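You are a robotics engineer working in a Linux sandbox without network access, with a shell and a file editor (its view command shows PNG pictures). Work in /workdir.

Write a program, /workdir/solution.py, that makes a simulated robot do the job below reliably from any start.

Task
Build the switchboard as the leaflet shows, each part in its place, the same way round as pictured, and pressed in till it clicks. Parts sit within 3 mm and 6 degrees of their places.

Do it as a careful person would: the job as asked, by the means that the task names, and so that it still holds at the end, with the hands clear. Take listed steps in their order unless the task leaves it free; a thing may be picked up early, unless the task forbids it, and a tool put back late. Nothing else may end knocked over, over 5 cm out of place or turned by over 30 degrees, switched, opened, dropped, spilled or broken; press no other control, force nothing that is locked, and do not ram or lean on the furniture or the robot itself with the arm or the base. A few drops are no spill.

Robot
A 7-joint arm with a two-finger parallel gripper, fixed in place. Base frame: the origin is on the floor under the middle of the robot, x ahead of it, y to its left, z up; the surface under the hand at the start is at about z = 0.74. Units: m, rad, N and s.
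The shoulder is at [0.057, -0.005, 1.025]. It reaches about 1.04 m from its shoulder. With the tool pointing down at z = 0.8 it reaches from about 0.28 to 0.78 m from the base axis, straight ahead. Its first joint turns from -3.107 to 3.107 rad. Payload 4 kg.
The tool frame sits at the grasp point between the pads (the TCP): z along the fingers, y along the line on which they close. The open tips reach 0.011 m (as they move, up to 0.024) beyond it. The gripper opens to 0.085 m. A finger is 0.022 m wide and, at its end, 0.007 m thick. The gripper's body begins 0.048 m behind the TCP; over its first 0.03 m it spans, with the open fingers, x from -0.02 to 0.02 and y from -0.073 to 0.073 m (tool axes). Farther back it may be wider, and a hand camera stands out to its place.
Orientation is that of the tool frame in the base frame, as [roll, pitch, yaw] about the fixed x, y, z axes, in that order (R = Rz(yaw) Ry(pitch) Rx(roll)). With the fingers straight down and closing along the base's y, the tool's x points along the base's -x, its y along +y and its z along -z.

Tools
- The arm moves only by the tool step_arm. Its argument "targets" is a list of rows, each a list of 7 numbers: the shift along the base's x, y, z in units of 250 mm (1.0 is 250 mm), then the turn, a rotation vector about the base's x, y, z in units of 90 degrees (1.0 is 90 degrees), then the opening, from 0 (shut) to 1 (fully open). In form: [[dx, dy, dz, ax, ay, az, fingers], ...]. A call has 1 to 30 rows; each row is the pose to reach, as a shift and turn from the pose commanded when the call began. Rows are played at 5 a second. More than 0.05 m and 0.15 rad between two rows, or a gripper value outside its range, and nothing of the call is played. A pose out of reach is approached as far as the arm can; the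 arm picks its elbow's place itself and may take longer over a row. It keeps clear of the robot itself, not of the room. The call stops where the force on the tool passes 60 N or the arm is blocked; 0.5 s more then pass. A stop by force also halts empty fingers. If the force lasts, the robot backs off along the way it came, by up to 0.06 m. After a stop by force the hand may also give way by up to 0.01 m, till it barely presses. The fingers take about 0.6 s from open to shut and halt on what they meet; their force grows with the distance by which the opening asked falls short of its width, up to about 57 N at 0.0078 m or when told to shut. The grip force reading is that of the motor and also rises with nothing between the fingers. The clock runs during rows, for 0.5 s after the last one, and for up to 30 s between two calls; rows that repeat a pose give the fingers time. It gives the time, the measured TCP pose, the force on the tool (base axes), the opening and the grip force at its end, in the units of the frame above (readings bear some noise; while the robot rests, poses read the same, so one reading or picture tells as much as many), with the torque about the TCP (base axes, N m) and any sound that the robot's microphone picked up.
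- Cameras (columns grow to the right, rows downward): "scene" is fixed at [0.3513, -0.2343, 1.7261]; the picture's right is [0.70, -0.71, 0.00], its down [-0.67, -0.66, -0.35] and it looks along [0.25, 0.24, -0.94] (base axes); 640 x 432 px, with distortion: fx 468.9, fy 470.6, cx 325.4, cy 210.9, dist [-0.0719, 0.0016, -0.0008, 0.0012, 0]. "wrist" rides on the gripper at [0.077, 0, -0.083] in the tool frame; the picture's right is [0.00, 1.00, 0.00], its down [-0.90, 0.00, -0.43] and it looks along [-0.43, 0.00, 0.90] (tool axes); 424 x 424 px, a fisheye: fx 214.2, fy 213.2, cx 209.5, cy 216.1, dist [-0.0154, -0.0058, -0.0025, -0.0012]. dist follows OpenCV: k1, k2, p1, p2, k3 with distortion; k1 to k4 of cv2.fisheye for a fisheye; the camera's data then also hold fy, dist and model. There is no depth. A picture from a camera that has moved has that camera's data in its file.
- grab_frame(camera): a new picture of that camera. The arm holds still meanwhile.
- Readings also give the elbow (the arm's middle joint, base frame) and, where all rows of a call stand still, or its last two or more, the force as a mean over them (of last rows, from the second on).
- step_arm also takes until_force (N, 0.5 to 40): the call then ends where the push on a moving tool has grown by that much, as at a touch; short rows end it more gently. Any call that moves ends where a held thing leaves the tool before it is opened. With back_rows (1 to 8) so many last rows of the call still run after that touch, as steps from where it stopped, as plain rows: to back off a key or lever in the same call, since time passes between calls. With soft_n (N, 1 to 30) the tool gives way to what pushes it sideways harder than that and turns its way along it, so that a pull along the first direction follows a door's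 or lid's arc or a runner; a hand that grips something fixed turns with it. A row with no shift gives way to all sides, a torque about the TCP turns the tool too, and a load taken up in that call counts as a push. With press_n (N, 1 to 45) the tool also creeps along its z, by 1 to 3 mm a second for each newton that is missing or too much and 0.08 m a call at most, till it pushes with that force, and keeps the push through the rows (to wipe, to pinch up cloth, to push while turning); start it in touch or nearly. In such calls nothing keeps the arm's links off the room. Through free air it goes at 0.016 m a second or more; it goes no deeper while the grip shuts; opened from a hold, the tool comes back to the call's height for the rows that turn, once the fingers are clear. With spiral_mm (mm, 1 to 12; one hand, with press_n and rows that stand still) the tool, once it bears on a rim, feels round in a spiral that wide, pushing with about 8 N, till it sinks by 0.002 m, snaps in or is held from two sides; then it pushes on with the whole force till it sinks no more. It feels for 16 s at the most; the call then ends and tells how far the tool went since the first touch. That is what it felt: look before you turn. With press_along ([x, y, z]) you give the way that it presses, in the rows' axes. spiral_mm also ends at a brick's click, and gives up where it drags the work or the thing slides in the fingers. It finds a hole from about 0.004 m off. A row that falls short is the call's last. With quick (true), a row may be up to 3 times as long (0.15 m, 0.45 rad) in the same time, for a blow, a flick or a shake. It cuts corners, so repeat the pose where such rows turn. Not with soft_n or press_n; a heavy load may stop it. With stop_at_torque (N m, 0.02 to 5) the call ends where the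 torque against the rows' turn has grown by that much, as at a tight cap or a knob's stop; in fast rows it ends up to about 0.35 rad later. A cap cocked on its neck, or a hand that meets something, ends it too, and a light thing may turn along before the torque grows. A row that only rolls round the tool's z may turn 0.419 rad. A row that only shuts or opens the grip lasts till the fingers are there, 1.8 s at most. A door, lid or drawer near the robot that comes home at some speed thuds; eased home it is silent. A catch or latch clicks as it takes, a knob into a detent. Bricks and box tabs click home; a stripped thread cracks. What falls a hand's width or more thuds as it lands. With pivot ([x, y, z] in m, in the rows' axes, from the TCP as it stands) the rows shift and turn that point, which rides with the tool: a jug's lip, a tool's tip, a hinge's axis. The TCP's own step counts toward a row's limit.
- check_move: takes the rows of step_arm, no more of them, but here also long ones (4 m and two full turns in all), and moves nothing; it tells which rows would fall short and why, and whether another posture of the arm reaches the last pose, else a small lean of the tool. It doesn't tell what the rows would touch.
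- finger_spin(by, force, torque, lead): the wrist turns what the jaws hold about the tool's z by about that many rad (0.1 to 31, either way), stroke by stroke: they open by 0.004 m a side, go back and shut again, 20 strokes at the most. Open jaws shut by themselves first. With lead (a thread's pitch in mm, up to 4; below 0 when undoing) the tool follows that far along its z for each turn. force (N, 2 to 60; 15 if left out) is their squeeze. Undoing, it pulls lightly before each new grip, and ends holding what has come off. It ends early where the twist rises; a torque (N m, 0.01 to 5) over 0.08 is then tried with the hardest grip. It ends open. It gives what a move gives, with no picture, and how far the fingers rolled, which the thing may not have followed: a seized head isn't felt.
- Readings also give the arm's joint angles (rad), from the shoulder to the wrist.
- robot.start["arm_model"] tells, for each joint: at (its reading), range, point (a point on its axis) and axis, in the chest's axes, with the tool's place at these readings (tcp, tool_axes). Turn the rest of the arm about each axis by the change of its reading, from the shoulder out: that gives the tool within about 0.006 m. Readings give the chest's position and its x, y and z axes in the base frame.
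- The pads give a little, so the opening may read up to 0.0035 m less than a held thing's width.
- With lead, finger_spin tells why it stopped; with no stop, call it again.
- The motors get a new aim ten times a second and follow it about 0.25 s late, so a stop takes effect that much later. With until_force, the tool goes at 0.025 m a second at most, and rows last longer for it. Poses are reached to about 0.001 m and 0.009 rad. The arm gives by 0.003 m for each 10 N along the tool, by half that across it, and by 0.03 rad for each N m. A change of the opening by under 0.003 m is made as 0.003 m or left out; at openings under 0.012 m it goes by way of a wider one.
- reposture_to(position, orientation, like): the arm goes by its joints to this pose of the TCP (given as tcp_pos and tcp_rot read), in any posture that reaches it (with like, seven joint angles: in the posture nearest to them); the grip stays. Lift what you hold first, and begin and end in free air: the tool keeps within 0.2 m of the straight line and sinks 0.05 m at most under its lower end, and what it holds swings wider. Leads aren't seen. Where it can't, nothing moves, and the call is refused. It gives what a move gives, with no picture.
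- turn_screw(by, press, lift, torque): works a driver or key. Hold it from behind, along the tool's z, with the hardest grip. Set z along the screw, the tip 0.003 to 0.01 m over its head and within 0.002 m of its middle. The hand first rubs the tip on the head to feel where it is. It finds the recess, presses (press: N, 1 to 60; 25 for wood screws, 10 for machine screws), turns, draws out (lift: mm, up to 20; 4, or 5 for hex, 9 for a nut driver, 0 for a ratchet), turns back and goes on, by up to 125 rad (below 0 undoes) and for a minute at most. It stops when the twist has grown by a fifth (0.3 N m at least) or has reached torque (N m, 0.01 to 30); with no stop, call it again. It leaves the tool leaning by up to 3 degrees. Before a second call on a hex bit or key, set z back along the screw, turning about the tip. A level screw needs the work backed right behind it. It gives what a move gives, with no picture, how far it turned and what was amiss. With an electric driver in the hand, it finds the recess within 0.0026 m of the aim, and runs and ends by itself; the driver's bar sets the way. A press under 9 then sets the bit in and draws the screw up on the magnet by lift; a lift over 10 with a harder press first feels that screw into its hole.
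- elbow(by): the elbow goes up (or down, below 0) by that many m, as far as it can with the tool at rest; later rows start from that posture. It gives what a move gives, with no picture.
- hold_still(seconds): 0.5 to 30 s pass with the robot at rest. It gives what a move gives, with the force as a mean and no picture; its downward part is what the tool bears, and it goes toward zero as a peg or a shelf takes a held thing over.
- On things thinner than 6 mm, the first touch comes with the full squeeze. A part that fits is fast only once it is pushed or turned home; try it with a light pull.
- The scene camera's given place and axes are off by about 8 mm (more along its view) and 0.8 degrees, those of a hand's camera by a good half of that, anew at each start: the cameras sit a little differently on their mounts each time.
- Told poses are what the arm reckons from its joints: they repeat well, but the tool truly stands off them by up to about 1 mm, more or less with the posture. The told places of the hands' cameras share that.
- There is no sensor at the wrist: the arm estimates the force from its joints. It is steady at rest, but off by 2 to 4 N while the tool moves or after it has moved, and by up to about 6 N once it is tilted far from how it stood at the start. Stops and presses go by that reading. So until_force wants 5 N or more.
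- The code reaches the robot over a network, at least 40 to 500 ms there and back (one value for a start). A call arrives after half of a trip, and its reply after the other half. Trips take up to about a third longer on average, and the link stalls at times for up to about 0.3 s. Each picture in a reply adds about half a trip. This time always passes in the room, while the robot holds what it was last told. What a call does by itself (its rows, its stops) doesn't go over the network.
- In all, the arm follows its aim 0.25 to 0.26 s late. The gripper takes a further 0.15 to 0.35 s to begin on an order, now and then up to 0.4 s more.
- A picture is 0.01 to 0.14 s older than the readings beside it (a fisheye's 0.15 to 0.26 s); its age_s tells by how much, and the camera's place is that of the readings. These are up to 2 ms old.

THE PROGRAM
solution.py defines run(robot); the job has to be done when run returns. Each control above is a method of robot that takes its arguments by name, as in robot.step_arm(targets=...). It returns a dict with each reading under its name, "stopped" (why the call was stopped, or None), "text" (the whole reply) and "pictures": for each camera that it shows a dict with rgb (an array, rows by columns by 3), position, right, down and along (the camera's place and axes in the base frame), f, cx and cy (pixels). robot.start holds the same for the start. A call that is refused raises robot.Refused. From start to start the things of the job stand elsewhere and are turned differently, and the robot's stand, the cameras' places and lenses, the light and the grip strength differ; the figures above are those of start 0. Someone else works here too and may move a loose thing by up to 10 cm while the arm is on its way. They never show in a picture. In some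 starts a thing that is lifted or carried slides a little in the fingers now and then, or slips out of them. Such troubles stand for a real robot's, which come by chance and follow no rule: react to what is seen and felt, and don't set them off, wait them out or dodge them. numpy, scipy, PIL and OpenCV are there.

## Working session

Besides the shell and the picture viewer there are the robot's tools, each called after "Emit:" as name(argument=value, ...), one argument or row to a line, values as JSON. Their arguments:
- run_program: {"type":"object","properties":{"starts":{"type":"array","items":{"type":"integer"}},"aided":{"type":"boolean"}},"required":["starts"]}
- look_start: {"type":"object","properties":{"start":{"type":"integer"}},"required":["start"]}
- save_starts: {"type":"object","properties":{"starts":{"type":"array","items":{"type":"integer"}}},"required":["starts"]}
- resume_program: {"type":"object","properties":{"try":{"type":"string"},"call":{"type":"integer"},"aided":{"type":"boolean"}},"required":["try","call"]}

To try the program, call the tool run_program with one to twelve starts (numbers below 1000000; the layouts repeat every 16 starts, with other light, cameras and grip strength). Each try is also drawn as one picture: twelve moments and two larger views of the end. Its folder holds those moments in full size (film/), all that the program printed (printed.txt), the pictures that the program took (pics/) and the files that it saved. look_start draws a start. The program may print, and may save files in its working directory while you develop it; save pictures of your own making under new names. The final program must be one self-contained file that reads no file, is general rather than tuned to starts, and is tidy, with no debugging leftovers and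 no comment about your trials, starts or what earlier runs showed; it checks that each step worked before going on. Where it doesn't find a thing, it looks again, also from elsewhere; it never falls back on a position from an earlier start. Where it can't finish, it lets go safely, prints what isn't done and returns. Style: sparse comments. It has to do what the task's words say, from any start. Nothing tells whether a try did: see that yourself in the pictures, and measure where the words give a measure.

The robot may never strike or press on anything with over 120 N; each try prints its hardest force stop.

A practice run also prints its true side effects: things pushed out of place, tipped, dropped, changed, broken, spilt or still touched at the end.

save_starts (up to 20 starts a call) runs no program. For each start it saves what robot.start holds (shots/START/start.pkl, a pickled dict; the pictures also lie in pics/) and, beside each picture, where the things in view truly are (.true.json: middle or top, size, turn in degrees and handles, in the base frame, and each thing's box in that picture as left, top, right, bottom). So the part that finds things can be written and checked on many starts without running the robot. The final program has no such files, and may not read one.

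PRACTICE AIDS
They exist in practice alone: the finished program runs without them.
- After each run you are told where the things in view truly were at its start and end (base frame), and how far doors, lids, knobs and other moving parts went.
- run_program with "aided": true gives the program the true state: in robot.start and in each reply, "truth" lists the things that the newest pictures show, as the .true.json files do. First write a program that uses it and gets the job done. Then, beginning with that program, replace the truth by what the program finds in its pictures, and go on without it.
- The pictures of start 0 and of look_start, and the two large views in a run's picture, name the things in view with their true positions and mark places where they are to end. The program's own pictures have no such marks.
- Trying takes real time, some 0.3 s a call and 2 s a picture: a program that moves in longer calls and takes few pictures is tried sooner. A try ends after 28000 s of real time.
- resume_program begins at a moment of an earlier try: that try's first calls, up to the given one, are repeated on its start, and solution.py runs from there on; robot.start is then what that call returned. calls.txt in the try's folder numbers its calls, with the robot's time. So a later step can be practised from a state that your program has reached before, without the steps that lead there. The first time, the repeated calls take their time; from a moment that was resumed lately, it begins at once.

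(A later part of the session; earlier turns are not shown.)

```bash
cd /workdir/src; cat a_geometry.py b_arm.py c_models.py
```

```text
"""Builds the switchboard from what the hand camera sees.

Lengths are in mm and poses are 4x4 matrices in the base frame. A part's own frame has its
z up and its y pointing away from the robot when it sits as the leaflet shows it.
"""
from contextlib import suppress
from functools import cache
from itertools import chain, product

import cv2
import numpy as np
from scipy import ndimage
from scipy.spatial.transform import Rotation

X, Y, Z = np.eye(3)
DOWN = np.diag([-1.0, 1.0, -1.0])
TABLE = 740.0


class Trouble(Exception):
    """A step went wrong and has to be tried anew."""


class NoWay(Trouble):
    """No free way leads to a pose."""


def turn(axis, degrees=1.0):
    return Rotation.from_rotvec(np.radians(np.multiply(axis, degrees))).as_matrix()


def turn_of(matrix):
    return np.degrees(Rotation.from_matrix(matrix).as_rotvec())


def pose(place=(0, 0, 0), axes=None):
    result = np.eye(4)
    result[:3, 3] = place
    if axes is not None:
        result[:3, :3] = axes
    return result


def inverse(frame):
    return np.linalg.inv(frame)


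def shifted(frame, shift):
    return pose(shift) @ frame


def apply(frame, points):
    return np.asarray(points) @ np.swapaxes(frame[..., :3, :3], -1, -2) + frame[..., None, :3, 3]


def spot(frame, point):
    return frame[:3, :3] @ point + frame[:3, 3]


def gap(first, second):
    """Distance and angle between two poses."""
    return (np.linalg.norm(first[:3, 3] - second[:3, 3]),
            np.linalg.norm(turn_of(first[:3, :3] @ second[:3, :3].T)))


def wrap(degrees):
    return (degrees + 180) % 360 - 180


def heading(vector):
    return np.degrees(np.arctan2(vector[1], vector[0]))


def tool_axes(yaw, tilt=0.0):
    """The camera looks towards yaw; a tilt below zero puts it on top of the hand."""
    return turn(Z, yaw) @ turn(Y, -tilt) @ DOWN


def yaw_and_lean(frame):
    axis = np.cross(-Z, frame[:3, 2])
    lean = axis * np.degrees(np.arctan2(np.linalg.norm(axis), -frame[2, 2])) / max(np.linalg.norm(axis), 1e-9)
    yaw = heading(-turn(-lean) @ frame[:3, 0])
    return yaw, turn(Z, -yaw) @ lean


def line(start, end, step=40.0, spin=None, swing=7.0):
    """Poses from start to end; spin is the change of yaw if it is not the shortest."""
    (yaw, lean), (last_yaw, last_lean) = yaw_and_lean(start), yaw_and_lean(end)
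    spin = wrap(last_yaw - yaw) if spin is None else spin
    shift = end[:3, 3] - start[:3, 3]
    angle = np.hypot(spin, np.linalg.norm(last_lean - lean))
    count = int(np.ceil(max(np.linalg.norm(shift) / step, angle / swing, 1e-3)))
    return [pose(start[:3, 3] + shift * s, turn(Z, yaw + spin * s) @ turn(lean + (last_lean - lean) * s) @ DOWN)
            for s in np.arange(1, count + 1) / count]


def grid(*axes):
    return np.stack(np.meshgrid(*axes, indexing='ij'), -1)


def corners(low, high):
    return np.array(list(product(*zip(low, high))), float)


def disc(radius):
    return cv2.getStructuringElement(cv2.MORPH_ELLIPSE, (2 * radius + 1,) * 2)


# ---------------------------------------------------------------- the arm

FULL_OPENING = 85.0
WRIST_LENGTH = 309.5


def tip(opening):
    """How far the fingertips reach beyond the TCP."""
    return np.sqrt(57.15 ** 2 - (opening / 2 - 5.3) ** 2) - 32.6


def finger_boxes(opening):
    """Pads, their backs, knuckles and links as (low, high) in the tool frame."""
    side, end = opening / 2, tip(opening)
    boxes = [((-11, side, end - 38), (11, side + 7.5, end)),
             ((-11, side, end - 38), (11, side + 13, end - 18)),
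             ((-20, side - 2, end - 56), (20, side + 31, end - 37)),
             ((-14, 0, -92), (14, min(side + 44, 73), end - 46))]
    return [np.sort(np.array(box) * [1, s, 1], axis=0) for box in boxes for s in (1, -1)]


def box_skin(low, high, step):
    points = grid(*[np.linspace(a, b, int(np.ceil((b - a) / step)) + 1) for a, b in zip(low, high)]).reshape(-1, 3)
    return points[((points == low) | (points == high)).any(1)]


@cache
def hand_points(opening):
    """Points on the pads, and points on the rest of the hand up to the wrist."""
    boxes = finger_boxes(opening)
    pads = np.vstack([box_skin(*box, 7.5) for box in boxes[:4]])
    boxes = boxes[4:] + [((-58, -18, -112), (-34, 18, -79)), ((40, -46, -160), (72, 46, -128)),
                         ((60, -14, -114), (100, 14, -78))]
    angle, z = grid(np.radians(np.arange(0, 360, 22.5)), np.arange(-79, -330, -20)).reshape(-1, 2).T
    radius = np.where(z > -125, 38, 46)
    tube = np.c_[radius * np.cos(angle), radius * np.sin(angle), z]
    return np.float32(pads), np.float32(np.vstack([box_skin(*box, 15) for box in boxes] + [tube]))


class Kinematics:
    def __init__(self, start):
        model = start['arm_model']
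        chest = pose(np.array(start['chest position']) * 1e3, np.array(start['chest axes']).T)
        self.at = np.array(model['at'])
        self.limit = np.array(model['range'])
        self.points = apply(chest, np.array(model['point']) * 1e3)
        axes = np.array(model['axis']) @ chest[:3, :3].T
        self.axes = axes / np.linalg.norm(axes, axis=1, keepdims=True)
        self.cross = np.cross(np.eye(3)[None], self.axes[:, None])
        self.tcp = chest @ pose(np.array(model['tcp']) * 1e3, np.array(model['tool_axes']).T)

    def forward(self, joints):
        """Tool poses, joint places and joint axes for rows of joint angles."""
        angle = (joints - self.at)[..., None, None]
        steps = np.tile(np.eye(4), (len(joints), 7, 1, 1))
        steps[..., :3, :3] += np.sin(angle) * self.cross + (1 - np.cos(angle)) * (self.cross @ self.cross)
        steps[..., :3, 3] = self.points - np.einsum('njab,jb->nja', steps[..., :3, :3], self.points)
        for j in range(1, 7):
            steps[:, j] = steps[:, j - 1] @ steps[:, j]
        points = np.einsum('njab,jb->nja', steps[..., :3, :3], self.points) + steps[..., :3, 3]
        return steps[:, 6] @ self.tcp, points, np.einsum('njab,jb->nja', steps[..., :3, :3], self.axes)

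    def allowed(self, joints):
        inside = (joints > self.limit[:, 0] + 0.08) & (joints < self.limit[:, 1] - 0.08)
        return inside.all(-1) & (joints[..., 3] > 0.3) & (np.abs(joints[..., 5]) > 0.15)

    def solve(self, poses, swivel):
        """Elbow-up joint angles with the third joint given, and which of them are usable."""
        wrist = poses[:, :3, 3] - WRIST_LENGTH * poses[:, :3, 2]
        joints = np.tile([0, 0.6, swivel, 1.3, 0, 0, 0.0], (len(poses), 1))
        joints[:, 0] = np.arctan2(wrist[:, 1], wrist[:, 0] - self.points[0, 0]) + 0.5 * swivel
        free = [0, 1, 3]
        for _ in range(14):
            _, points, axes = self.forward(joints)
            slope = np.cross(axes[:, free], points[:, 5:6] - points[:, free])
            step = np.linalg.solve(slope @ slope.swapaxes(1, 2) + 30 * np.eye(3), slope @ (wrist - points[:, 5])[..., None])
            joints[:, free] += np.clip(step[..., 0], -0.4, 0.4)
            joints[:, 3] = np.clip(joints[:, 3], 0.2, 2.6)
        tool, points, axes = self.forward(joints)
        basis = np.stack([np.cross(axes[:, 5], axes[:, 4]), axes[:, 5], axes[:, 4]], 1)
        rest = basis @ poses[:, :3, :3] @ tool[:, :3, :3].swapaxes(1, 2) @ basis.swapaxes(1, 2)
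        joints[:, 4] = np.arctan2(rest[:, 1, 2], rest[:, 0, 2])
        joints[:, 5] = np.arccos(np.clip(rest[:, 2, 2], -1, 1))
        joints[:, 6] = np.arctan2(rest[:, 2, 1], -rest[:, 2, 0])
        return joints, self.allowed(joints) & (np.linalg.norm(wrist - points[:, 5], axis=1) < 2)

    def follow(self, joints, poses):
        """The postures that the arm will take along these poses, or None if it can't."""
        postures = []
        for goal in poses:
            for _ in range(3):
                tool, points, axes = (a[0] for a in self.forward(joints[None]))
                error = np.r_[(goal[:3, 3] - tool[:3, 3]) * 1e-3, np.radians(turn_of(goal[:3, :3] @ tool[:3, :3].T))]
                slope = np.c_[np.cross(axes, tool[:3, 3] - points) * 1e-3, axes]
                joints = joints + slope @ np.linalg.solve(slope.T @ slope + 1e-5 * np.eye(6), error)
            if np.abs(error).max() > 0.003 or not self.allowed(joints):
                return None
            postures.append(joints)
        return np.array(postures)


class Arm:
    def __init__(self, robot):
        self.robot = robot
        self.kinematics = Kinematics(robot.start)
        self.opening = FULL_OPENING
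        self.holding = False
        self.clicks = 0
        self.read(robot.start)
        self.aim = self.tcp

    def read(self, reply):
        self.tcp = pose(np.array(reply['tcp_pos']) * 1e3, Rotation.from_euler('xyz', reply['tcp_rot']).as_matrix())
        self.joints = np.array(reply['joint angles'])
        self.force = np.array(reply['wrist_force'])
        self.width = reply['grip_width'] * 1e3
        self.stopped = reply.get('stopped') or ''
        self.listen(reply)
        if self.stopped:
            self.aim = self.tcp
        if self.holding and ('left the tool' in self.stopped or self.width < 8):
            self.holding = False
            raise Trouble('the part left the fingers')

    def listen(self, reply):
        heard = ' '.join(row for row in reply.get('text', '').splitlines() if row.startswith('heard'))
        self.clicks += heard.count('snap') + heard.count('click')

    def send(self, poses, **options):
        rows = [[*(p[:3, 3] - self.aim[:3, 3]) / 250, *turn_of(p[:3, :3] @ self.aim[:3, :3].T) / 90,
                 min(self.opening / 85.5, 1.0)] for p in poses]
        try:
            reply = self.robot.step_arm(targets=np.round(rows, 6).tolist(), **options)
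        except self.robot.Refused as refusal:
            raise Trouble(refusal) from refusal
        self.aim = poses[-1]
        self.read(reply)

    def play(self, poses):
        """Moves through free air."""
        rows = [row for a, b in zip([self.aim, *poses], [*poses, poses[-1]]) for row in line(a, b, 45, swing=7.5)]
        for part in np.array_split(np.array(rows), -(-len(rows) // 24)):
            self.send(part)
            if 'left the tool' in self.stopped:
                self.send([self.aim] + line(self.aim, part[-1])[:29])
            if self.stopped:
                raise Trouble(self.stopped)
        distance, angle = gap(self.aim, self.tcp)
        share = 1.0 if distance > 1.6 or angle > 1.0 else 0.3
        self.aim = pose(self.aim[:3, 3] + share * (self.tcp[:3, 3] - self.aim[:3, 3]),
                        turn(share * turn_of(self.tcp[:3, :3] @ self.aim[:3, :3].T)) @ self.aim[:3, :3])

    def move(self, goal, step=40.0):
        for _ in range(3):
            self.play(line(self.aim, goal, step))
            distance, angle = gap(goal, self.tcp)
            if distance < 1.6 and angle < 1.0:
                return
        raise Trouble('the arm does not get to its pose')

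    def feel(self, goal, force=7.0):
        """Moves slowly and tells whether it touched something on the way."""
        self.send(line(self.aim, goal), until_force=force)
        return bool(self.stopped)

    def fingers(self, opening):
        self.opening, self.holding = opening, False
        self.send([self.aim] * 2)

    def push(self, force, poses=None, **options):
        """Presses down, at the spot or along the poses."""
        self.send(poses or [self.aim] * 7, press_n=force, press_along=[0, 0, -1], **options)
        self.aim = pose((*self.aim[:2, 3], self.tcp[2, 3] - 0.3 * force), self.aim[:3, :3])

    def reposture(self, goal, joints):
        with suppress(self.robot.Refused):
            reply = self.robot.reposture_to(position=(goal[:3, 3] * 1e-3).tolist(), like=joints.tolist(),
                                            orientation=Rotation.from_matrix(goal[:3, :3]).as_euler('xyz').tolist())
            self.aim = goal
            self.read(reply)
        if self.stopped or gap(goal, self.tcp)[0] > 5:
            self.aim = self.tcp
            raise Trouble('the arm did not change its posture')


# ---------------------------------------------------------------- the parts

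# Brightness, coolness and tint against the table's wood: of faces turned up, of the others, and their spread.
PAINTS = {
    'wood': ((0.02, 0.03, 0.02), (-0.25, -0.07, -0.03), (0.13, 0.1, 0.035)),
    'birch': ((0.35, 0.08, -0.14), (0.3, 0.0, -0.18), (0.13, 0.1, 0.035)),
    'any': ((0.4, 0.45, -0.02), (-0.3, 0.4, 0.0), (0.5, 0.35, 0.15)),
    'white': ((0.98, 0.55, -0.03), (0.38, 0.47, -0.01), (0.17, 0.06, 0.03)),
    'grey': ((0.51, 0.6, -0.01), (0.08, 0.54, 0.0), (0.15, 0.06, 0.03)),
    'body': ((0.06, 0.6, 0.0), (-0.5, 0.45, 0.02), (0.15, 0.09, 0.035)),
    'black': ((-0.32, 0.55, -0.02), (-0.78, 0.36, 0.01), (0.16, 0.11, 0.04)),
    'blue': ((0.25, 1.45, 0.11), (-0.24, 1.3, 0.2), (0.17, 0.28, 0.08)),
    'red': ((0.03, -0.56, 0.9), (-0.5, -0.65, 0.68), (0.17, 0.22, 0.2)),
    'orange': ((0.0, -0.7, 0.62), (-0.45, -0.85, 0.5), (0.22, 0.22, 0.15)),
    'clay': ((0.14, -0.62, 0.08), (-0.2, -0.7, 0.1), (0.2, 0.15, 0.08)),
    'gold': ((0.52, -0.16, -0.36), (-0.08, -0.24, -0.35), (0.18, 0.11, 0.08)),
    'brass': ((0.3, -0.27, -0.5), (-0.45, -0.27, -0.35), (0.2, 0.14, 0.11)),
    'rim': ((-0.28, 0.12, -0.16), (-0.7, 0.18, -0.01), (0.14, 0.2, 0.09)),
    'slate': ((0.32, 0.64, -0.01), (-0.42, 0.52, 0.01), (0.17, 0.06, 0.03)),
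    'cream': ((0.73, 0.43, -0.09), (0.26, 0.34, -0.12), (0.22, 0.05, 0.03)),
}
PAINT = {name: index for index, name in enumerate(PAINTS)}
DIRECTIONS = np.array([turn(Z, 137.5 * i) @ turn(Y, np.degrees(np.arccos(1 - (i + 0.5) / 60))) @ Z
                       for i in range(120)])


class Solid:
    """A convex prism of one paint."""

    def __init__(self, outline, bottom, top, paint, frame=np.eye(4)):
        self.paint = PAINT[paint]
        self.lower = apply(frame, np.c_[outline, np.full(len(outline), bottom)])
        self.up = frame[:3, 2]
        self.upper = self.lower + self.up * (top - bottom)
        self.thin = top - bottom < 0.5
        sides = np.cross(np.roll(self.lower, -1, 0) - self.lower, self.up)
        self.normals = np.vstack([sides / np.linalg.norm(sides, axis=1, keepdims=True), self.up, -self.up])
        self.offsets = (self.normals * np.vstack([self.lower, self.upper[0], self.lower[0]])).sum(1)

    def faces(self):
        """Quadrilaterals that cover the surface, each with its normal."""
        count = len(self.lower)
        for i in range(count // 2 - 1):
            ring = [i, i + 1, count - 2 - i, count - 1 - i]
            yield self.upper[ring], self.up
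            if not self.thin:
                yield self.lower[ring], -self.up
        for i in range(0 if self.thin else count):
            yield np.vstack([self.lower[[i - 1, i]], self.upper[[i, i - 1]]]), self.normals[(i - 1) % count]

    def edges(self):
        """Edges, each with the normals of its two faces."""
        count = len(self.lower)
        for i in range(count):
            side = self.normals[(i - 1) % count]
            yield self.upper[i - 1], self.upper[i], side, self.up
            if not self.thin:
                yield self.lower[i - 1], self.lower[i], side, -self.up
                yield self.lower[i], self.upper[i], side, self.normals[i]


def block(width, length, bottom, top, paint, at=(0, 0), frame=np.eye(4)):
    outline = np.array([[-1, -1], [1, -1], [1, 1], [-1, 1]]) * [width / 2, length / 2] + at
    return Solid(outline, bottom, top, paint, frame)


def peg(diameter, bottom, top, paint, at=(0, 0), frame=np.eye(4)):
    angles = np.linspace(0, 2 * np.pi, 20 if diameter > 10 else 8, endpoint=False)
    radius = diameter / 2 / np.sqrt(np.cos(angles[1] / 2))
    return Solid(np.c_[np.cos(angles), np.sin(angles)] * radius + at, bottom, top, paint, frame)


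def shares(length, step):
    count = max(1, round(length / step))
    return (np.arange(count) + 0.5) / count


class Model:
    """Samples of the surface and the edges of a set of solids."""

    def __init__(self, solids, step):
        self.solids = solids
        self.planes = np.vstack([s.normals for s in solids])
        self.offsets = np.concatenate([s.offsets for s in solids])
        self.starts = np.cumsum([0] + [len(s.offsets) for s in solids[:-1]])
        self.vertices = np.vstack([np.vstack([s.lower, s.upper]) for s in solids])
        self.low, self.high = self.vertices.min(0), self.vertices.max(0)
        self.middle = (self.low + self.high) / 2
        self.sample_surface(step)
        self.sample_edges(step * 0.4)
        faces = [(np.linspace(quad, np.roll(quad, -1, 0), 6, endpoint=False, axis=1).reshape(-1, 3), normal, solid.paint)
                 for solid in solids for quad, normal in solid.faces()]
        self.outlines, self.face_normals, self.face_paints = map(np.array, zip(*faces))

    def sample_surface(self, step):
        rows = []
        for solid in self.solids:
            for (a, b, c, d), normal in solid.faces():
                s, t = grid(shares(np.linalg.norm(b - a), step), shares(np.linalg.norm(d - a), step)).reshape(-1, 2, 1).swapaxes(0, 1)
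                points = (a + (b - a) * s) * (1 - t) + (d + (c - d) * s) * t
                area = np.linalg.norm(np.cross(c - a, d - b)) / 2 / len(points)
                rows.append(np.c_[points, np.tile([*normal, area, solid.paint], (len(points), 1))])
        rows = np.vstack(rows).astype(np.float32)
        rows = rows[~self.inside(rows[:, :3] + 0.1 * rows[:, 3:6]).any(1)]
        self.points, self.normals, self.paints = rows[:, :3], rows[:, 3:6], rows[:, 7].astype(np.int32)
        self.depths = (self.points * self.normals).sum(1)
        self.exposed = rows[:, 6] * np.array([~self.hides(self.points, eye) | (self.normals @ eye < self.depths)
                                              for eye in self.middle + 250 * DIRECTIONS])

    def sample_edges(self, step):
        rows = []
        paints = np.array([s.paint for s in self.solids])
        for solid in self.solids:
            for a, b, first, second in solid.edges():
                length = np.linalg.norm(b - a)
                points = a + (b - a) * shares(length, step)[:, None]
                probes = [self.inside(points + 0.1 * way) for way in (first - second, second - first, first + second)]
                seam = (np.any(probes, 0) & (paints == solid.paint)).any(1) | (probes[0].any(1) & probes[1].any(1))
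                rows.append(np.c_[points, np.tile([*(b - a) / length, *first, *second], (len(points), 1))][~seam])
        self.edges = np.vstack(rows).reshape(-1, 4, 3)

    def inside(self, points):
        return np.maximum.reduceat(points @ self.planes.T - self.offsets, self.starts, 1) < 0

    def hides(self, points, eye):
        """Which points the solids hide from the eye."""
        slope = (eye - points) @ self.planes.T
        reach = (self.offsets - 0.1 - points @ self.planes.T) / np.where(slope == 0, 1e-9, slope)
        enter = np.maximum.reduceat(np.where(slope < 0, reach, 0), self.starts, 1)
        leave = np.minimum.reduceat(np.where(slope >= 0, reach, 1), self.starts, 1)
        return (leave > np.maximum(enter, 0)).any(1)


def module(width, paint, *details):
    return Model([block(width - 3, 37.8, 0, 20, 'body'), block(width, 44.3, 20, 32, paint), *details], 4.0)


def rocker(paint, mark, length):
    frame = pose((0, 0, 33.6), turn(X, 3.7))
    return block(18, 40, -3, 0, paint, frame=frame), block(14, length, 0, 0.2, mark, (0, 18 - length / 2), frame)


def plate(width, length, paint, columns, inner, outer):
    """A plate with two rows of openings; columns are their limits along x."""
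    limits = np.reshape([-width / 2, *columns, width / 2], (-1, 2))
    bars = [block(b - a, outer - inner, 0, 8, paint, ((a + b) / 2, side * (inner + outer) / 2))
            for a, b in limits for side in (1, -1)]
    rims = [block(width, length / 2 - outer, 0, 8, paint, (0, side * (length / 2 + outer) / 2)) for side in (1, -1)]
    return Model([block(width, 2 * inner, 0, 8, paint), *rims, *bars], 6.0)


COLUMNS = -56.25 + 22.5 * np.arange(4)
WIDE_COLUMN, ROW = 45.0, 36.0
MODELS = {
    'box': Model([block(177, 143, 0, 3, 'cream'),
                  *[block(184, 3.5, 0, 45, 'cream', (0, side * 73.25)) for side in (1, -1)],
                  *[block(3.5, 143, 0, 45, 'cream', (side * 90.25, 0)) for side in (1, -1)]], 9.0),
    'gland': Model([peg(19, 75, 95, 'clay', (-45, 21), pose(axes=turn(X, 90)))], 4.0),
    'frame': plate(175, 141, 'slate', [*np.add.outer(COLUMNS, [-9.9, 9.9]).ravel(), 23.85, 66.15], 16.5, 55.5),
    'cover': plate(184, 150, 'gold', [-68.4, 68.4], 12.9, 59.1),
    'switch': module(21.7, 'white', *rocker('white', 'red', 8)),
    'bell push': module(21.7, 'blue', *rocker('blue', 'white', 9)),
    'lamp': module(21.7, 'red', block(13, 30, 32, 34, 'orange')),
    'fuse': module(21.7, 'black', peg(15, 32, 34, 'grey')),
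    'dimmer': module(44.3, 'grey', peg(6, 32, 42, 'grey'),
                     *[peg(3.6, 32, 32.2, 'white', turn(Z, a)[:2, 0] * 17) for a in range(0, 360, 45)]),
    'socket': module(44.3, 'white', peg(8, 32, 32.2, 'black', (0, 11)),
                     *[peg(6, 32, 32.2, 'black', (side * 9, -9)) for side in (1, -1)]),
    'knob': Model([peg(24, 0, 14.6, 'black'), peg(24, 14.6, 14.8, 'rim'), peg(19, 14.8, 15, 'brass')], 3.0),
}
PLATES, WIDE = ('frame', 'cover'), ('dimmer', 'socket')
SMALL = tuple(kind for kind in MODELS if kind not in ('box', 'gland', *PLATES))
SYMMETRY = {'box': 2, 'cover': 2, 'lamp': 2, 'fuse': 2, 'dimmer': 2, 'knob': 12}


def attitudes(kind):
    """The ways in which a part can rest, upright first."""
    if kind == 'knob':
        return [np.eye(3), turn(Y, 90), turn(X, 180)]
    if kind in SMALL:
        return [np.eye(3), turn(Y, 85.7), turn(Y, -85.7), turn(X, 80.8), turn(X, -80.8), turn(X, 180)]
    return [np.eye(3)]


def resting(kind, axes, place):
    """The pose of a part with these axes whose middle is over the place and whose lowest point is at it."""
    model = MODELS[kind]
    return pose(place - np.r_[(axes @ model.middle)[:2], (model.vertices @ axes[2]).min()], axes)


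def nearest_pose(kind, frame, wish, step=None):
    """The frame, turned towards the wish in steps that leave the part the same, or in these."""
    step = 1 if kind == 'knob' else step or 360 / SYMMETRY.get(kind, 1)
    return frame @ pose(axes=turn(Z, step * round(heading((frame[:3, :3].T @ wish[:3, :3])[:, 0]) / step)))


class Thing:
    """A part at a pose, how well that matched the pictures, and its lead over the other ways round."""

    def __init__(self, kind, frame, lead=0.0):
        self.kind, self.model, self.frame = kind, MODELS[kind], frame
        self.match, self.lead = 0.0, lead

    @property
    def middle(self):
        return spot(self.frame, self.model.middle)

    @property
    def top(self):
        return apply(self.frame, self.model.vertices)[:, 2].max()
```

```bash
cd /workdir/src; cat d_vision.py e_room.py
```

```text
# ---------------------------------------------------------------- seeing

def twists(rows):
    """Poses from rows of a shift and a rotation vector in degrees."""
    rows = np.atleast_2d(rows)
    frames = np.tile(np.eye(4), (len(rows), 1, 1))
    frames[:, :3, :3], frames[:, :3, 3] = turn(rows[:, 3:]), rows[:, :3]
    return frames


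class View:
    """A picture of the hand camera, sorted by paint."""

    def __init__(self, picture, opening, mount):
        self.told = pose(np.array(picture['position']) * 1e3,
                         np.array([picture['right'], picture['down'], picture['along']]).T)
        self.focal = np.array([picture['f'], picture.get('fy', picture['f'])], np.float32)
        self.centre = np.array([picture['cx'], picture['cy']], np.float32)
        angles = np.linspace(0.01, 1.3, 40)
        stretch = angles * np.polyval([*picture['dist'][3::-1], 1], angles ** 2) / np.sin(angles)
        self.stretch = np.polyfit(np.cos(angles), stretch, 5).astype(np.float32)
        self.rgb, self.opening = picture['rgb'], opening
        self.size = np.array(self.rgb.shape[1::-1])
        self.mount(mount)
        self.sort_paints()

    def mount(self, mount):
        """Takes over the camera's place on the hand, and masks the fingers."""
        self.frame = self.told @ mount.error
        self.back = inverse(self.frame)
        lit = np.zeros(self.size[::-1], np.uint8)
        cv2.circle(lit, np.round(self.centre).astype(int), int(self.focal[0] * 1.05), 1, -1)
        from_tool = inverse(mount.told @ mount.error)
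        for box in finger_boxes(self.opening):
            outline = np.round(self.pixels(apply(from_tool, box_skin(*box, 12)))).astype(np.int32)
            cv2.fillConvexPoly(lit, cv2.convexHull(outline), 0)
        self.seen = cv2.erode(lit, disc(mount.doubt), borderValue=0) > 0

    def colours(self):
        """Brightness, coolness and tint of each pixel, relative to the table's wood around it."""
        logs = np.log(cv2.GaussianBlur(self.rgb.astype(np.float32), (0, 0), 0.7) + 8)
        colours = logs @ np.array([[1 / 3, -1, 1], [1 / 3, 0, -2], [1 / 3, 1, 1]], np.float32)
        wooden = self.seen & (np.abs(colours[..., 1] + 0.6) < 0.3) & (np.abs(colours[..., 2]) < 0.2)
        colours -= np.median(colours[wooden if wooden.sum() > 1000 else self.seen][::5], 0)
        wooden = np.float32(self.seen & (np.abs(colours[..., 1]) < 0.25) & (np.abs(colours[..., 2]) < 0.08))
        light, share = (cv2.GaussianBlur(layer, (0, 0), 20) for layer in (colours[..., 0] * wooden, wooden))
        colours[..., 0] -= 0.9 * light / (share + 0.03)
        return colours

    def sort_paints(self):
        """Keeps eight times the log-likelihood of each paint, lit and shaded, at each pixel."""
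        planes = np.moveaxis(self.colours(), 2, 0).copy()
        self.likeness = np.empty((len(PAINTS), 2, *planes.shape[1:]), np.int8)
        for maps, (lit, shaded, spread) in zip(self.likeness, PAINTS.values()):
            for k, (mean, widths) in enumerate([(lit, spread), (shaded, [1.6 * w for w in spread])]):
                distance = sum(((plane - m) / w) ** 2 for plane, m, w in zip(planes, mean, widths))
                maps[k] = np.maximum(-36 * np.log1p(distance / 6) - 8 * np.log(np.prod(widths)), -70)
        self.explain([])

    def shows(self, paint):
        return self.likeness[PAINT[paint]].max(0)

    def explain(self, things):
        """Sets how likely each pixel is without the thing that is looked for, and below which height it is hidden."""
        faces = []
        for thing in things:
            model = thing.model
            outlines, normals = apply(thing.frame, model.outlines), model.face_normals @ thing.frame[:3, :3].T
            points = apply(self.back, outlines)
            front = (((self.frame[:3, 3] - outlines[:, 0]) * normals).sum(1) > 0) & (points[..., 2].max(1) > 0)
            faces += zip(outlines[front, :, 2], (2 * model.face_paints + (normals[:, 2] < 0.5))[front].tolist(),
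                         np.round(self.pixels(points[front])).astype(np.int32))
        labels, self.covered = np.zeros(self.seen.shape, np.uint8), np.zeros(self.seen.shape, np.float32)
        for heights, label, outline in sorted(faces, key=lambda face: face[0].mean()):
            cv2.fillPoly(labels, [outline], label)
            cv2.fillPoly(self.covered, [outline], heights.min() - 4)
        self.usual = np.maximum(np.maximum(self.shows('wood'), self.shows('birch') - 12), self.shows('any') - 8)
        for label in {face[1] for face in faces}:
            area = cv2.dilate(np.uint8(labels == label), disc(2)) > 0
            np.maximum(self.usual, self.likeness[label // 2, label % 2], out=self.usual, where=area)

    def project(self, x, y, z):
        """Columns and rows at which points of the camera's frame appear, and one over their distances."""
        nearness = 1 / np.sqrt(x * x + y * y + z * z)
        cosine = z * nearness
        scale = self.stretch[0] * cosine
        for factor in self.stretch[1:-1]:
            scale += factor
            scale *= cosine
        scale = (scale + self.stretch[-1]) * nearness
        return x * scale * self.focal[0] + self.centre[0], y * scale * self.focal[1] + self.centre[1], nearness

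    def pixels(self, points):
        return np.stack(self.project(*np.moveaxis(points, -1, 0))[:2], -1)

    def cells(self, points):
        columns, rows, _ = self.project(*np.moveaxis(points, -1, 0))
        return self.cell(rows, 1), self.cell(columns, 0)

    def cell(self, coordinates, axis):
        return np.clip(coordinates + 0.5, 0, float(self.size[axis] - 1)).astype(np.int32)

    def evidence(self, model, placed):
        """How well the model explains its pixels at each of these poses, and how many they are."""
        placed = placed.astype(np.float32)
        eyes = -np.einsum('hab,ha->hb', placed[:, :3, :3], placed[:, :3, 3])
        areas = np.maximum(eyes @ model.normals.T - model.depths, 0) * model.exposed[((eyes - model.middle) @ DIRECTIONS.T).argmax(1)]
        used = np.nonzero(areas.any(0))[0]
        points = model.points[used].T
        columns, rows, nearness = self.project(*(placed[:, k, :3] @ points + placed[:, k, 3:] for k in range(3)))
        cells = self.cell(rows, 1) * int(self.size[0]) + self.cell(columns, 0)
        upward = self.frame[2].astype(np.float32) @ placed
        visible = self.seen.take(cells) & (upward[:, :3] @ points + upward[:, 3:] > self.covered.take(cells))
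        weights = areas[:, used] * visible * nearness * nearness * nearness * self.focal[0] ** 2
        shaded = upward[:, :3] @ model.normals[used].T < 0.5
        odds = self.likeness.take((2 * model.paints[used] + shaded) * self.seen.size + cells) - self.usual.take(cells).astype(np.float32)
        return np.einsum('hn,hn->h', weights, np.clip(odds, -24, 24)) / 24, weights.sum(1)

    def match(self, model, placed, reach, others=()):
        """Pairs the model's visible edge points with the picture's edges near them."""
        eye = inverse(placed)[:3, 3]
        points, along, first, second = model.edges.swapaxes(0, 1)
        front = [((eye - points) * normal).sum(1) > 0 for normal in (first, second)]
        keep = (front[0] ^ front[1]) | (front[0] & ((first * second).sum(1) < 0.5))
        keep &= self.seen[self.cells(apply(placed, points))]
        points, along = points[keep], along[keep]
        keep = ~model.hides(points, eye)
        for model_in_way, placed_in_way in others:
            within = inverse(placed_in_way)
            keep &= ~model_in_way.hides(apply(within @ placed, points), within[:3, 3])
        points, along = points[keep], along[keep]
        if not len(points):
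            return points, np.zeros((0, 2)), np.zeros((0, 2)), np.zeros(0)
        pixels = self.pixels(apply(placed, points))
        along = self.pixels(apply(placed, points + 0.3 * along)) - pixels
        along /= np.linalg.norm(along, axis=1, keepdims=True) + 1e-9
        across = along[:, ::-1] * [1, -1]
        steps = np.arange(-reach - 1.5, reach + 1.6, 0.25)
        image = np.sqrt(self.rgb.astype(np.float32) + 4)
        probes = (pixels[:, None] + across[:, None] * steps[:, None]).astype(np.float32)
        profile = sum(cv2.remap(image, probes + np.float32(k * along[:, None]), None, cv2.INTER_CUBIC) for k in (-1.3, 0, 1.3))
        slope = np.linalg.norm(ndimage.gaussian_filter1d(profile, 2.2, axis=1, order=1), axis=2) * 4 / 3
        before, middle, after = slope[:, :-2], slope[:, 1:-1], slope[:, 2:]
        offsets = steps[1:-1] + 0.125 * (before - after) / np.minimum(before - 2 * middle + after, -1e-6)
        merit = ((middle > before) & (middle >= after) & (np.abs(steps[1:-1]) <= reach)) \
            * np.minimum(middle, 1.2) * np.exp(-(steps[1:-1] / reach) ** 2)
        best = np.arange(len(points)), merit.argmax(1)
        weights = np.clip((middle[best] - 0.2) / 0.6, 0, 1) * (merit[best] > 0)
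        return points, pixels + across * (offsets[best] * (weights > 0))[:, None], across, weights


def climb(score, start, steps, rounds=5):
    """Pattern search from several starting rows at once."""
    rows = np.array(start, float)
    moves = np.diag(steps)[np.nonzero(steps)[0]]
    moves = np.vstack([moves, -moves])
    best, scale = score(rows), np.ones(len(rows))
    for _ in range(10 * rounds):
        busy = np.nonzero(scale > 0.5 ** rounds)[0]
        if not len(busy):
            break
        trials = rows[busy, None] + moves * scale[busy, None, None]
        values = score(trials.reshape(-1, rows.shape[1])).reshape(len(busy), -1)
        gains = np.maximum(values - best[busy, None], 0)
        joint = rows[busy] + (gains / (gains.max(1, keepdims=True) + 1e-9)) @ moves * scale[busy, None]
        trials, values = np.concatenate([trials, joint[:, None]], 1), np.c_[values, score(joint)]
        better = values.max(1) > best[busy]
        rows[busy[better]] = trials[np.arange(len(busy)), values.argmax(1)][better]
        best[busy[better]] = values.max(1)[better]
        scale[busy[~better]] /= 2
    return rows, best


def fit_edges(things, views, about, spread, reaches, others=()):
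    """Moves things as one body about a frame till their edges meet those in the pictures.

    The spread is that of six motions of the body and, if given, of six of the camera. Returns both
    motions and the share of the edges that were met.
    """
    spread = np.r_[spread, np.zeros(12 - len(spread))]
    free = np.nonzero(spread)[0]
    stiffness = np.diag(1 / spread[free] ** 2)

    def motions(row):
        body, camera = twists(row.reshape(2, 6))
        return about @ body @ inverse(about), camera

    def placing(row):
        body, camera = motions(row)
        return [[inverse(camera) @ view.back @ body @ thing.frame for thing in things] for view in views]

    def misses(row):
        return np.concatenate([((view.pixels(apply(placed, points)) - found) * across).sum(1)
                               for (view, points, found, across, _), placed in zip(pairs, chain(*placing(row)))])

    row = np.zeros(12)
    for reach in reaches:
        pairs = []
        for view, poses in zip(views, placing(row)):
            bodies = [(thing.model, placed) for thing, placed in zip(things, poses)]
            fixed = [(other.model, view.back @ other.frame) for other in others]
            pairs += [(view, *view.match(*body, reach, bodies[:i] + bodies[i + 1:] + fixed)) for i, body in enumerate(bodies)]
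        weights = np.concatenate([pair[4] for pair in pairs])
        miss = misses(row)
        slope = np.array([misses(row + 0.01 * unit) - miss for unit in np.eye(12)[free]]).T / 0.01
        change = np.zeros(len(free))
        for _ in range(6):
            trust = weights / (1 + ((miss + slope @ change) / max(0.4, reach / 4)) ** 2)
            change = -np.linalg.solve(slope.T * trust @ slope + stiffness, slope.T * trust @ miss + stiffness @ row[free])
        row[free] += change
    return *motions(row), (weights * (np.abs(miss + slope @ change) < 0.8)).sum() / max(len(weights), 20)


def evidence(model, views, frames):
    """The summed evidence of the views for each pose, and its mean per pixel."""
    total, area = np.sum([view.evidence(model, view.back @ frames) for view in views], 0)
    return total, total / np.maximum(area, 50)


def settle(model, views, frames, steps, rounds=4, axes=None):
    """Shifts and turns each pose about the model's middle to where the evidence is greatest."""
    middles = np.array([pose(spot(frame, model.middle), axes) for frame in frames])
    local = inverse(middles) @ frames

    def poses(rows):
        index = rows[:, 6].astype(int)
        return middles[index] @ twists(rows[:, :6]) @ local[index]

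    def score(rows):
        return evidence(model, views, poses(rows))[0] - 1e6 * (np.linalg.norm(rows[:, :3], axis=1) > 3.5 * steps[0])

    rows, best = climb(score, np.c_[np.zeros((len(frames), 6)), np.arange(len(frames))], [*steps, 0], rounds)
    return poses(rows), best


class Mount:
    """Where the camera is told to sit on the hand, and how far off that is."""

    def __init__(self, picture, tcp):
        axes = np.array([picture['right'], picture['down'], picture['along']]).T
        self.told = inverse(tcp) @ pose(np.array(picture['position']) * 1e3, axes)
        self.error = np.eye(4)
        self.doubt = 22

    def calibrate(self, box, views):
        """Finds the camera's error and the pose of the box from pictures all round it."""
        def score(rows):
            placed = box.frame @ twists(rows[:, 6:])
            return sum(view.evidence(box.model, inverse(twists(rows[:, :6])) @ view.back @ placed)[0] for view in views)

        def fit(error, frame, reaches):
            self.error = error
            for view in views:
                view.mount(self)
            body, camera, share = fit_edges([Thing('box', frame)], views, frame,
                                            [30, 30, 0.5, 0.05, 0.05, 5, 6, 6, 6, 0.6, 0.6, 0.6], reaches)
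            return share, error @ camera, body @ frame

        camera, body = twists(climb(score, np.zeros((1, 12)), [4, 4, 4, 0, 0, 0, 4, 4, 0, 0, 0, 2], 3)[0].reshape(2, 6))
        best = fit(camera, box.frame @ body, (8, 6, 5, 4, 3, 2, 1.5))
        self.doubt = 4
        # The rim's inner and outer edges are easily mistaken for each other, so neighbouring fits are tried too.
        for _ in range(2):
            _, error, frame = best
            trials = [(error @ pose(shift), frame @ pose(offset)) for shift in (0 * X, 4 * X, -4 * X, 4 * Y, -4 * Y)
                      for offset in (0 * X, 2 * X, -2 * X, 2 * Y, -2 * Y)]
            best = max((fit(*trial, (4, 3, 2, 1.5)) for trial in trials), key=lambda result: result[0])
            if best[0] > 0.85:
                break
        share, self.error, box.frame = fit(*best[1:], (2, 1.5, 1.5))
        if share < 0.5:
            raise Trouble('the box does not match its pictures')


# ---------------------------------------------------------------- the room

CELL = 2.0
ORIGIN = np.array([160.0, -600.0])
GROUND = grid(ORIGIN[0] + CELL * np.arange(450), ORIGIN[1] + CELL * np.arange(660), [TABLE])[:, :, 0].astype(np.float32)
CARD_SLOPE = 1.6
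TALLEST = 170.0
UNSEEN, STRANGE = -1, 999


def map_cells(points):
    cells = np.clip((points[..., :2] - ORIGIN) / CELL + 0.5, 0, np.array(GROUND.shape[:2]) - 1).astype(np.int32)
    return cells[..., 0], cells[..., 1]


def fill_map(canvas, points, value):
    outline = np.round((points[:, 1::-1] - ORIGIN[::-1]) / CELL * 8).astype(np.int32)
    cv2.fillConvexPoly(canvas, cv2.convexHull(outline), float(value), shift=3)


def shadow(view, things=()):
    """For each spot of the table: the height down to which the ray to it is known to be free."""
    wood = view.shows('wood') > np.maximum(view.shows('birch'), view.shows('any')) - 8
    marks = np.where(view.seen, np.where(cv2.medianBlur(np.uint8(wood), 3), 0, STRANGE), UNSEEN).astype(np.int16)
    marks = marks[view.cells(apply(view.back.astype(np.float32), GROUND))]
    known = np.zeros_like(marks)
    eye = view.frame[:3, 3]
    for thing in sorted(things, key=lambda thing: thing.top):
        points = apply(thing.frame, thing.model.vertices)
        fill_map(known, eye + (points - eye) * (eye[2] - TABLE) / (eye[2] - points[:, 2:]), thing.top - TABLE)
    return np.where(marks == STRANGE, np.where(known := cv2.dilate(known, disc(2)), known, STRANGE), marks).astype(np.int16)


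def cross_section(view, marks, height, flags=0):
    """Marks on the table, moved up along the view's rays to this height."""
    eye = view.frame[:3, 3]
    scale = max(1 - height / (eye[2] - TABLE), 0.01)
    shift = (eye[1::-1] - ORIGIN[::-1]) / CELL * (1 - scale)
    return cv2.warpAffine(marks, np.c_[np.eye(2) * scale, shift], marks.shape[::-1],
                          flags=cv2.INTER_NEAREST | flags, borderValue=UNSEEN)


def votes(views, shadows, height):
    """How many views see through each spot at this height, and how many see something strange there."""
    free, strange = np.zeros((2, *GROUND.shape[:2]), np.uint8)
    for view, marks in zip(views, shadows):
        layer = cross_section(view, marks, height)
        free += (layer >= 0) & (layer < height)
        strange += layer == STRANGE
    return free, strange


def span(flags, cells):
    """The first and the last coordinate of the longest run of flags."""
    runs, _ = ndimage.label(ndimage.median_filter(flags, 7))
    if not runs.any():
        raise Trouble('no table in view')
    return cells[runs == np.bincount(runs[runs > 0]).argmax()][[0, -1]]


class Room:
    """The heights of all that is no part of the job: walls, standing cards and other things."""

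    def __init__(self, views):
        shadows = [shadow(view) for view in views]
        free, strange = votes(views, shadows, 1)
        wood = cv2.morphologyEx(np.uint8(free > strange), cv2.MORPH_OPEN, disc(3)) > 0
        xs, ys = GROUND[:, 0, 0], GROUND[0, :, 1]
        self.right, self.left = span(wood.sum(0) > 25, ys)
        self.front, self.back = span(wood.sum(1) > 8, xs)
        self.walls = (GROUND[..., 1] < self.right) | (GROUND[..., 0] > self.back + 20)
        self.cards = self.find_cards(views, shadows)
        self.open = ~self.walls & (np.abs(GROUND[..., 0] - 590) < 360) & (cv2.dilate(self.cards, disc(3)) == 0)
        self.open &= (GROUND[..., 0] > self.front + 10) & (GROUND[..., 0] < self.back - 20)
        free, strange = votes(views, self.own_shadows(views, shadows), 85)
        self.low = (cv2.erode(np.uint8(self.open), disc(3)) > 0) & (2 * free >= strange)
        self.take(np.where(GROUND[..., 1] < self.right, 2000, TALLEST))

    def take(self, heights):
        self.heights = heights.astype(np.float32)
        self.around = cv2.dilate(self.heights, np.ones((61, 61), np.uint8)) + TABLE

    def avoid(self, place):
        self.take(np.maximum(self.heights, 40 * (np.linalg.norm(GROUND[..., :2] - place[:2], axis=2) < 45)))

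    def own_shadows(self, views, shadows):
        """The shadows without those of the cards and the walls."""
        wide = cv2.dilate(self.cards, disc(3))
        for view, marks in zip(views, shadows):
            covered = [cross_section(view, wide, height, cv2.WARP_INVERSE_MAP) > height for height in range(10, 260, 10)]
            marks[(marks == STRANGE) & (~self.open | np.any(covered, 0))] = UNSEEN
        return shadows

    def measure(self, views, things):
        shadows = self.own_shadows(views, [shadow(view, things) for view in views])
        heights = np.zeros_like(self.cards)
        solid = np.uint8(self.open)
        for height in range(4, int(TALLEST), 8):
            free, strange = votes(views, shadows, height)
            solid = cv2.morphologyEx(solid & (strange >= 2) & (strange > 3 * free), cv2.MORPH_OPEN, disc(1))
            heights[solid > 0] = height + 6
        # Thin or shiny things hardly show, so whatever is broad counts as tall.
        free, strange = votes(views, shadows, 4)
        broad = cv2.morphologyEx(np.uint8(self.open & (strange > np.maximum(free, 1))), cv2.MORPH_CLOSE, disc(7))
        heights[cv2.dilate(cv2.erode(broad, disc(8)), disc(6)) > 0] = TALLEST
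        hidden = np.zeros_like(heights)
        for plate in (thing for thing in things if thing.kind in PLATES):
            fill_map(hidden, apply(plate.frame, plate.model.vertices), 10)
        self.take(np.where(self.walls, 2000, np.max([heights, hidden, self.cards], 0)))

    def find_cards(self, views, shadows):
        """Finds cards that lean back, as wide slopes that no view sees through."""
        steps = np.arange(2, 160, 4)
        hits = []
        for height in steps:
            free, strange = votes(views, shadows, height)
            solid = (strange > 2 * free) | (free + strange == 0) & (height > 30)
            hits.append(np.roll(solid, -round(height / CARD_SLOPE / CELL), 0))
        foot = np.all(hits[:3], 0) & (np.mean(hits, 0) > 0.93) & (GROUND[..., 0] > self.back - 280) & ~self.walls
        xs = GROUND[:, 0, 0]
        start = ndimage.median_filter(np.where(foot.any(0), xs[foot.argmax(0)], 2000), 45)
        return np.clip((xs[:, None] - start) * CARD_SLOPE, 0, 280).astype(np.float32)
```

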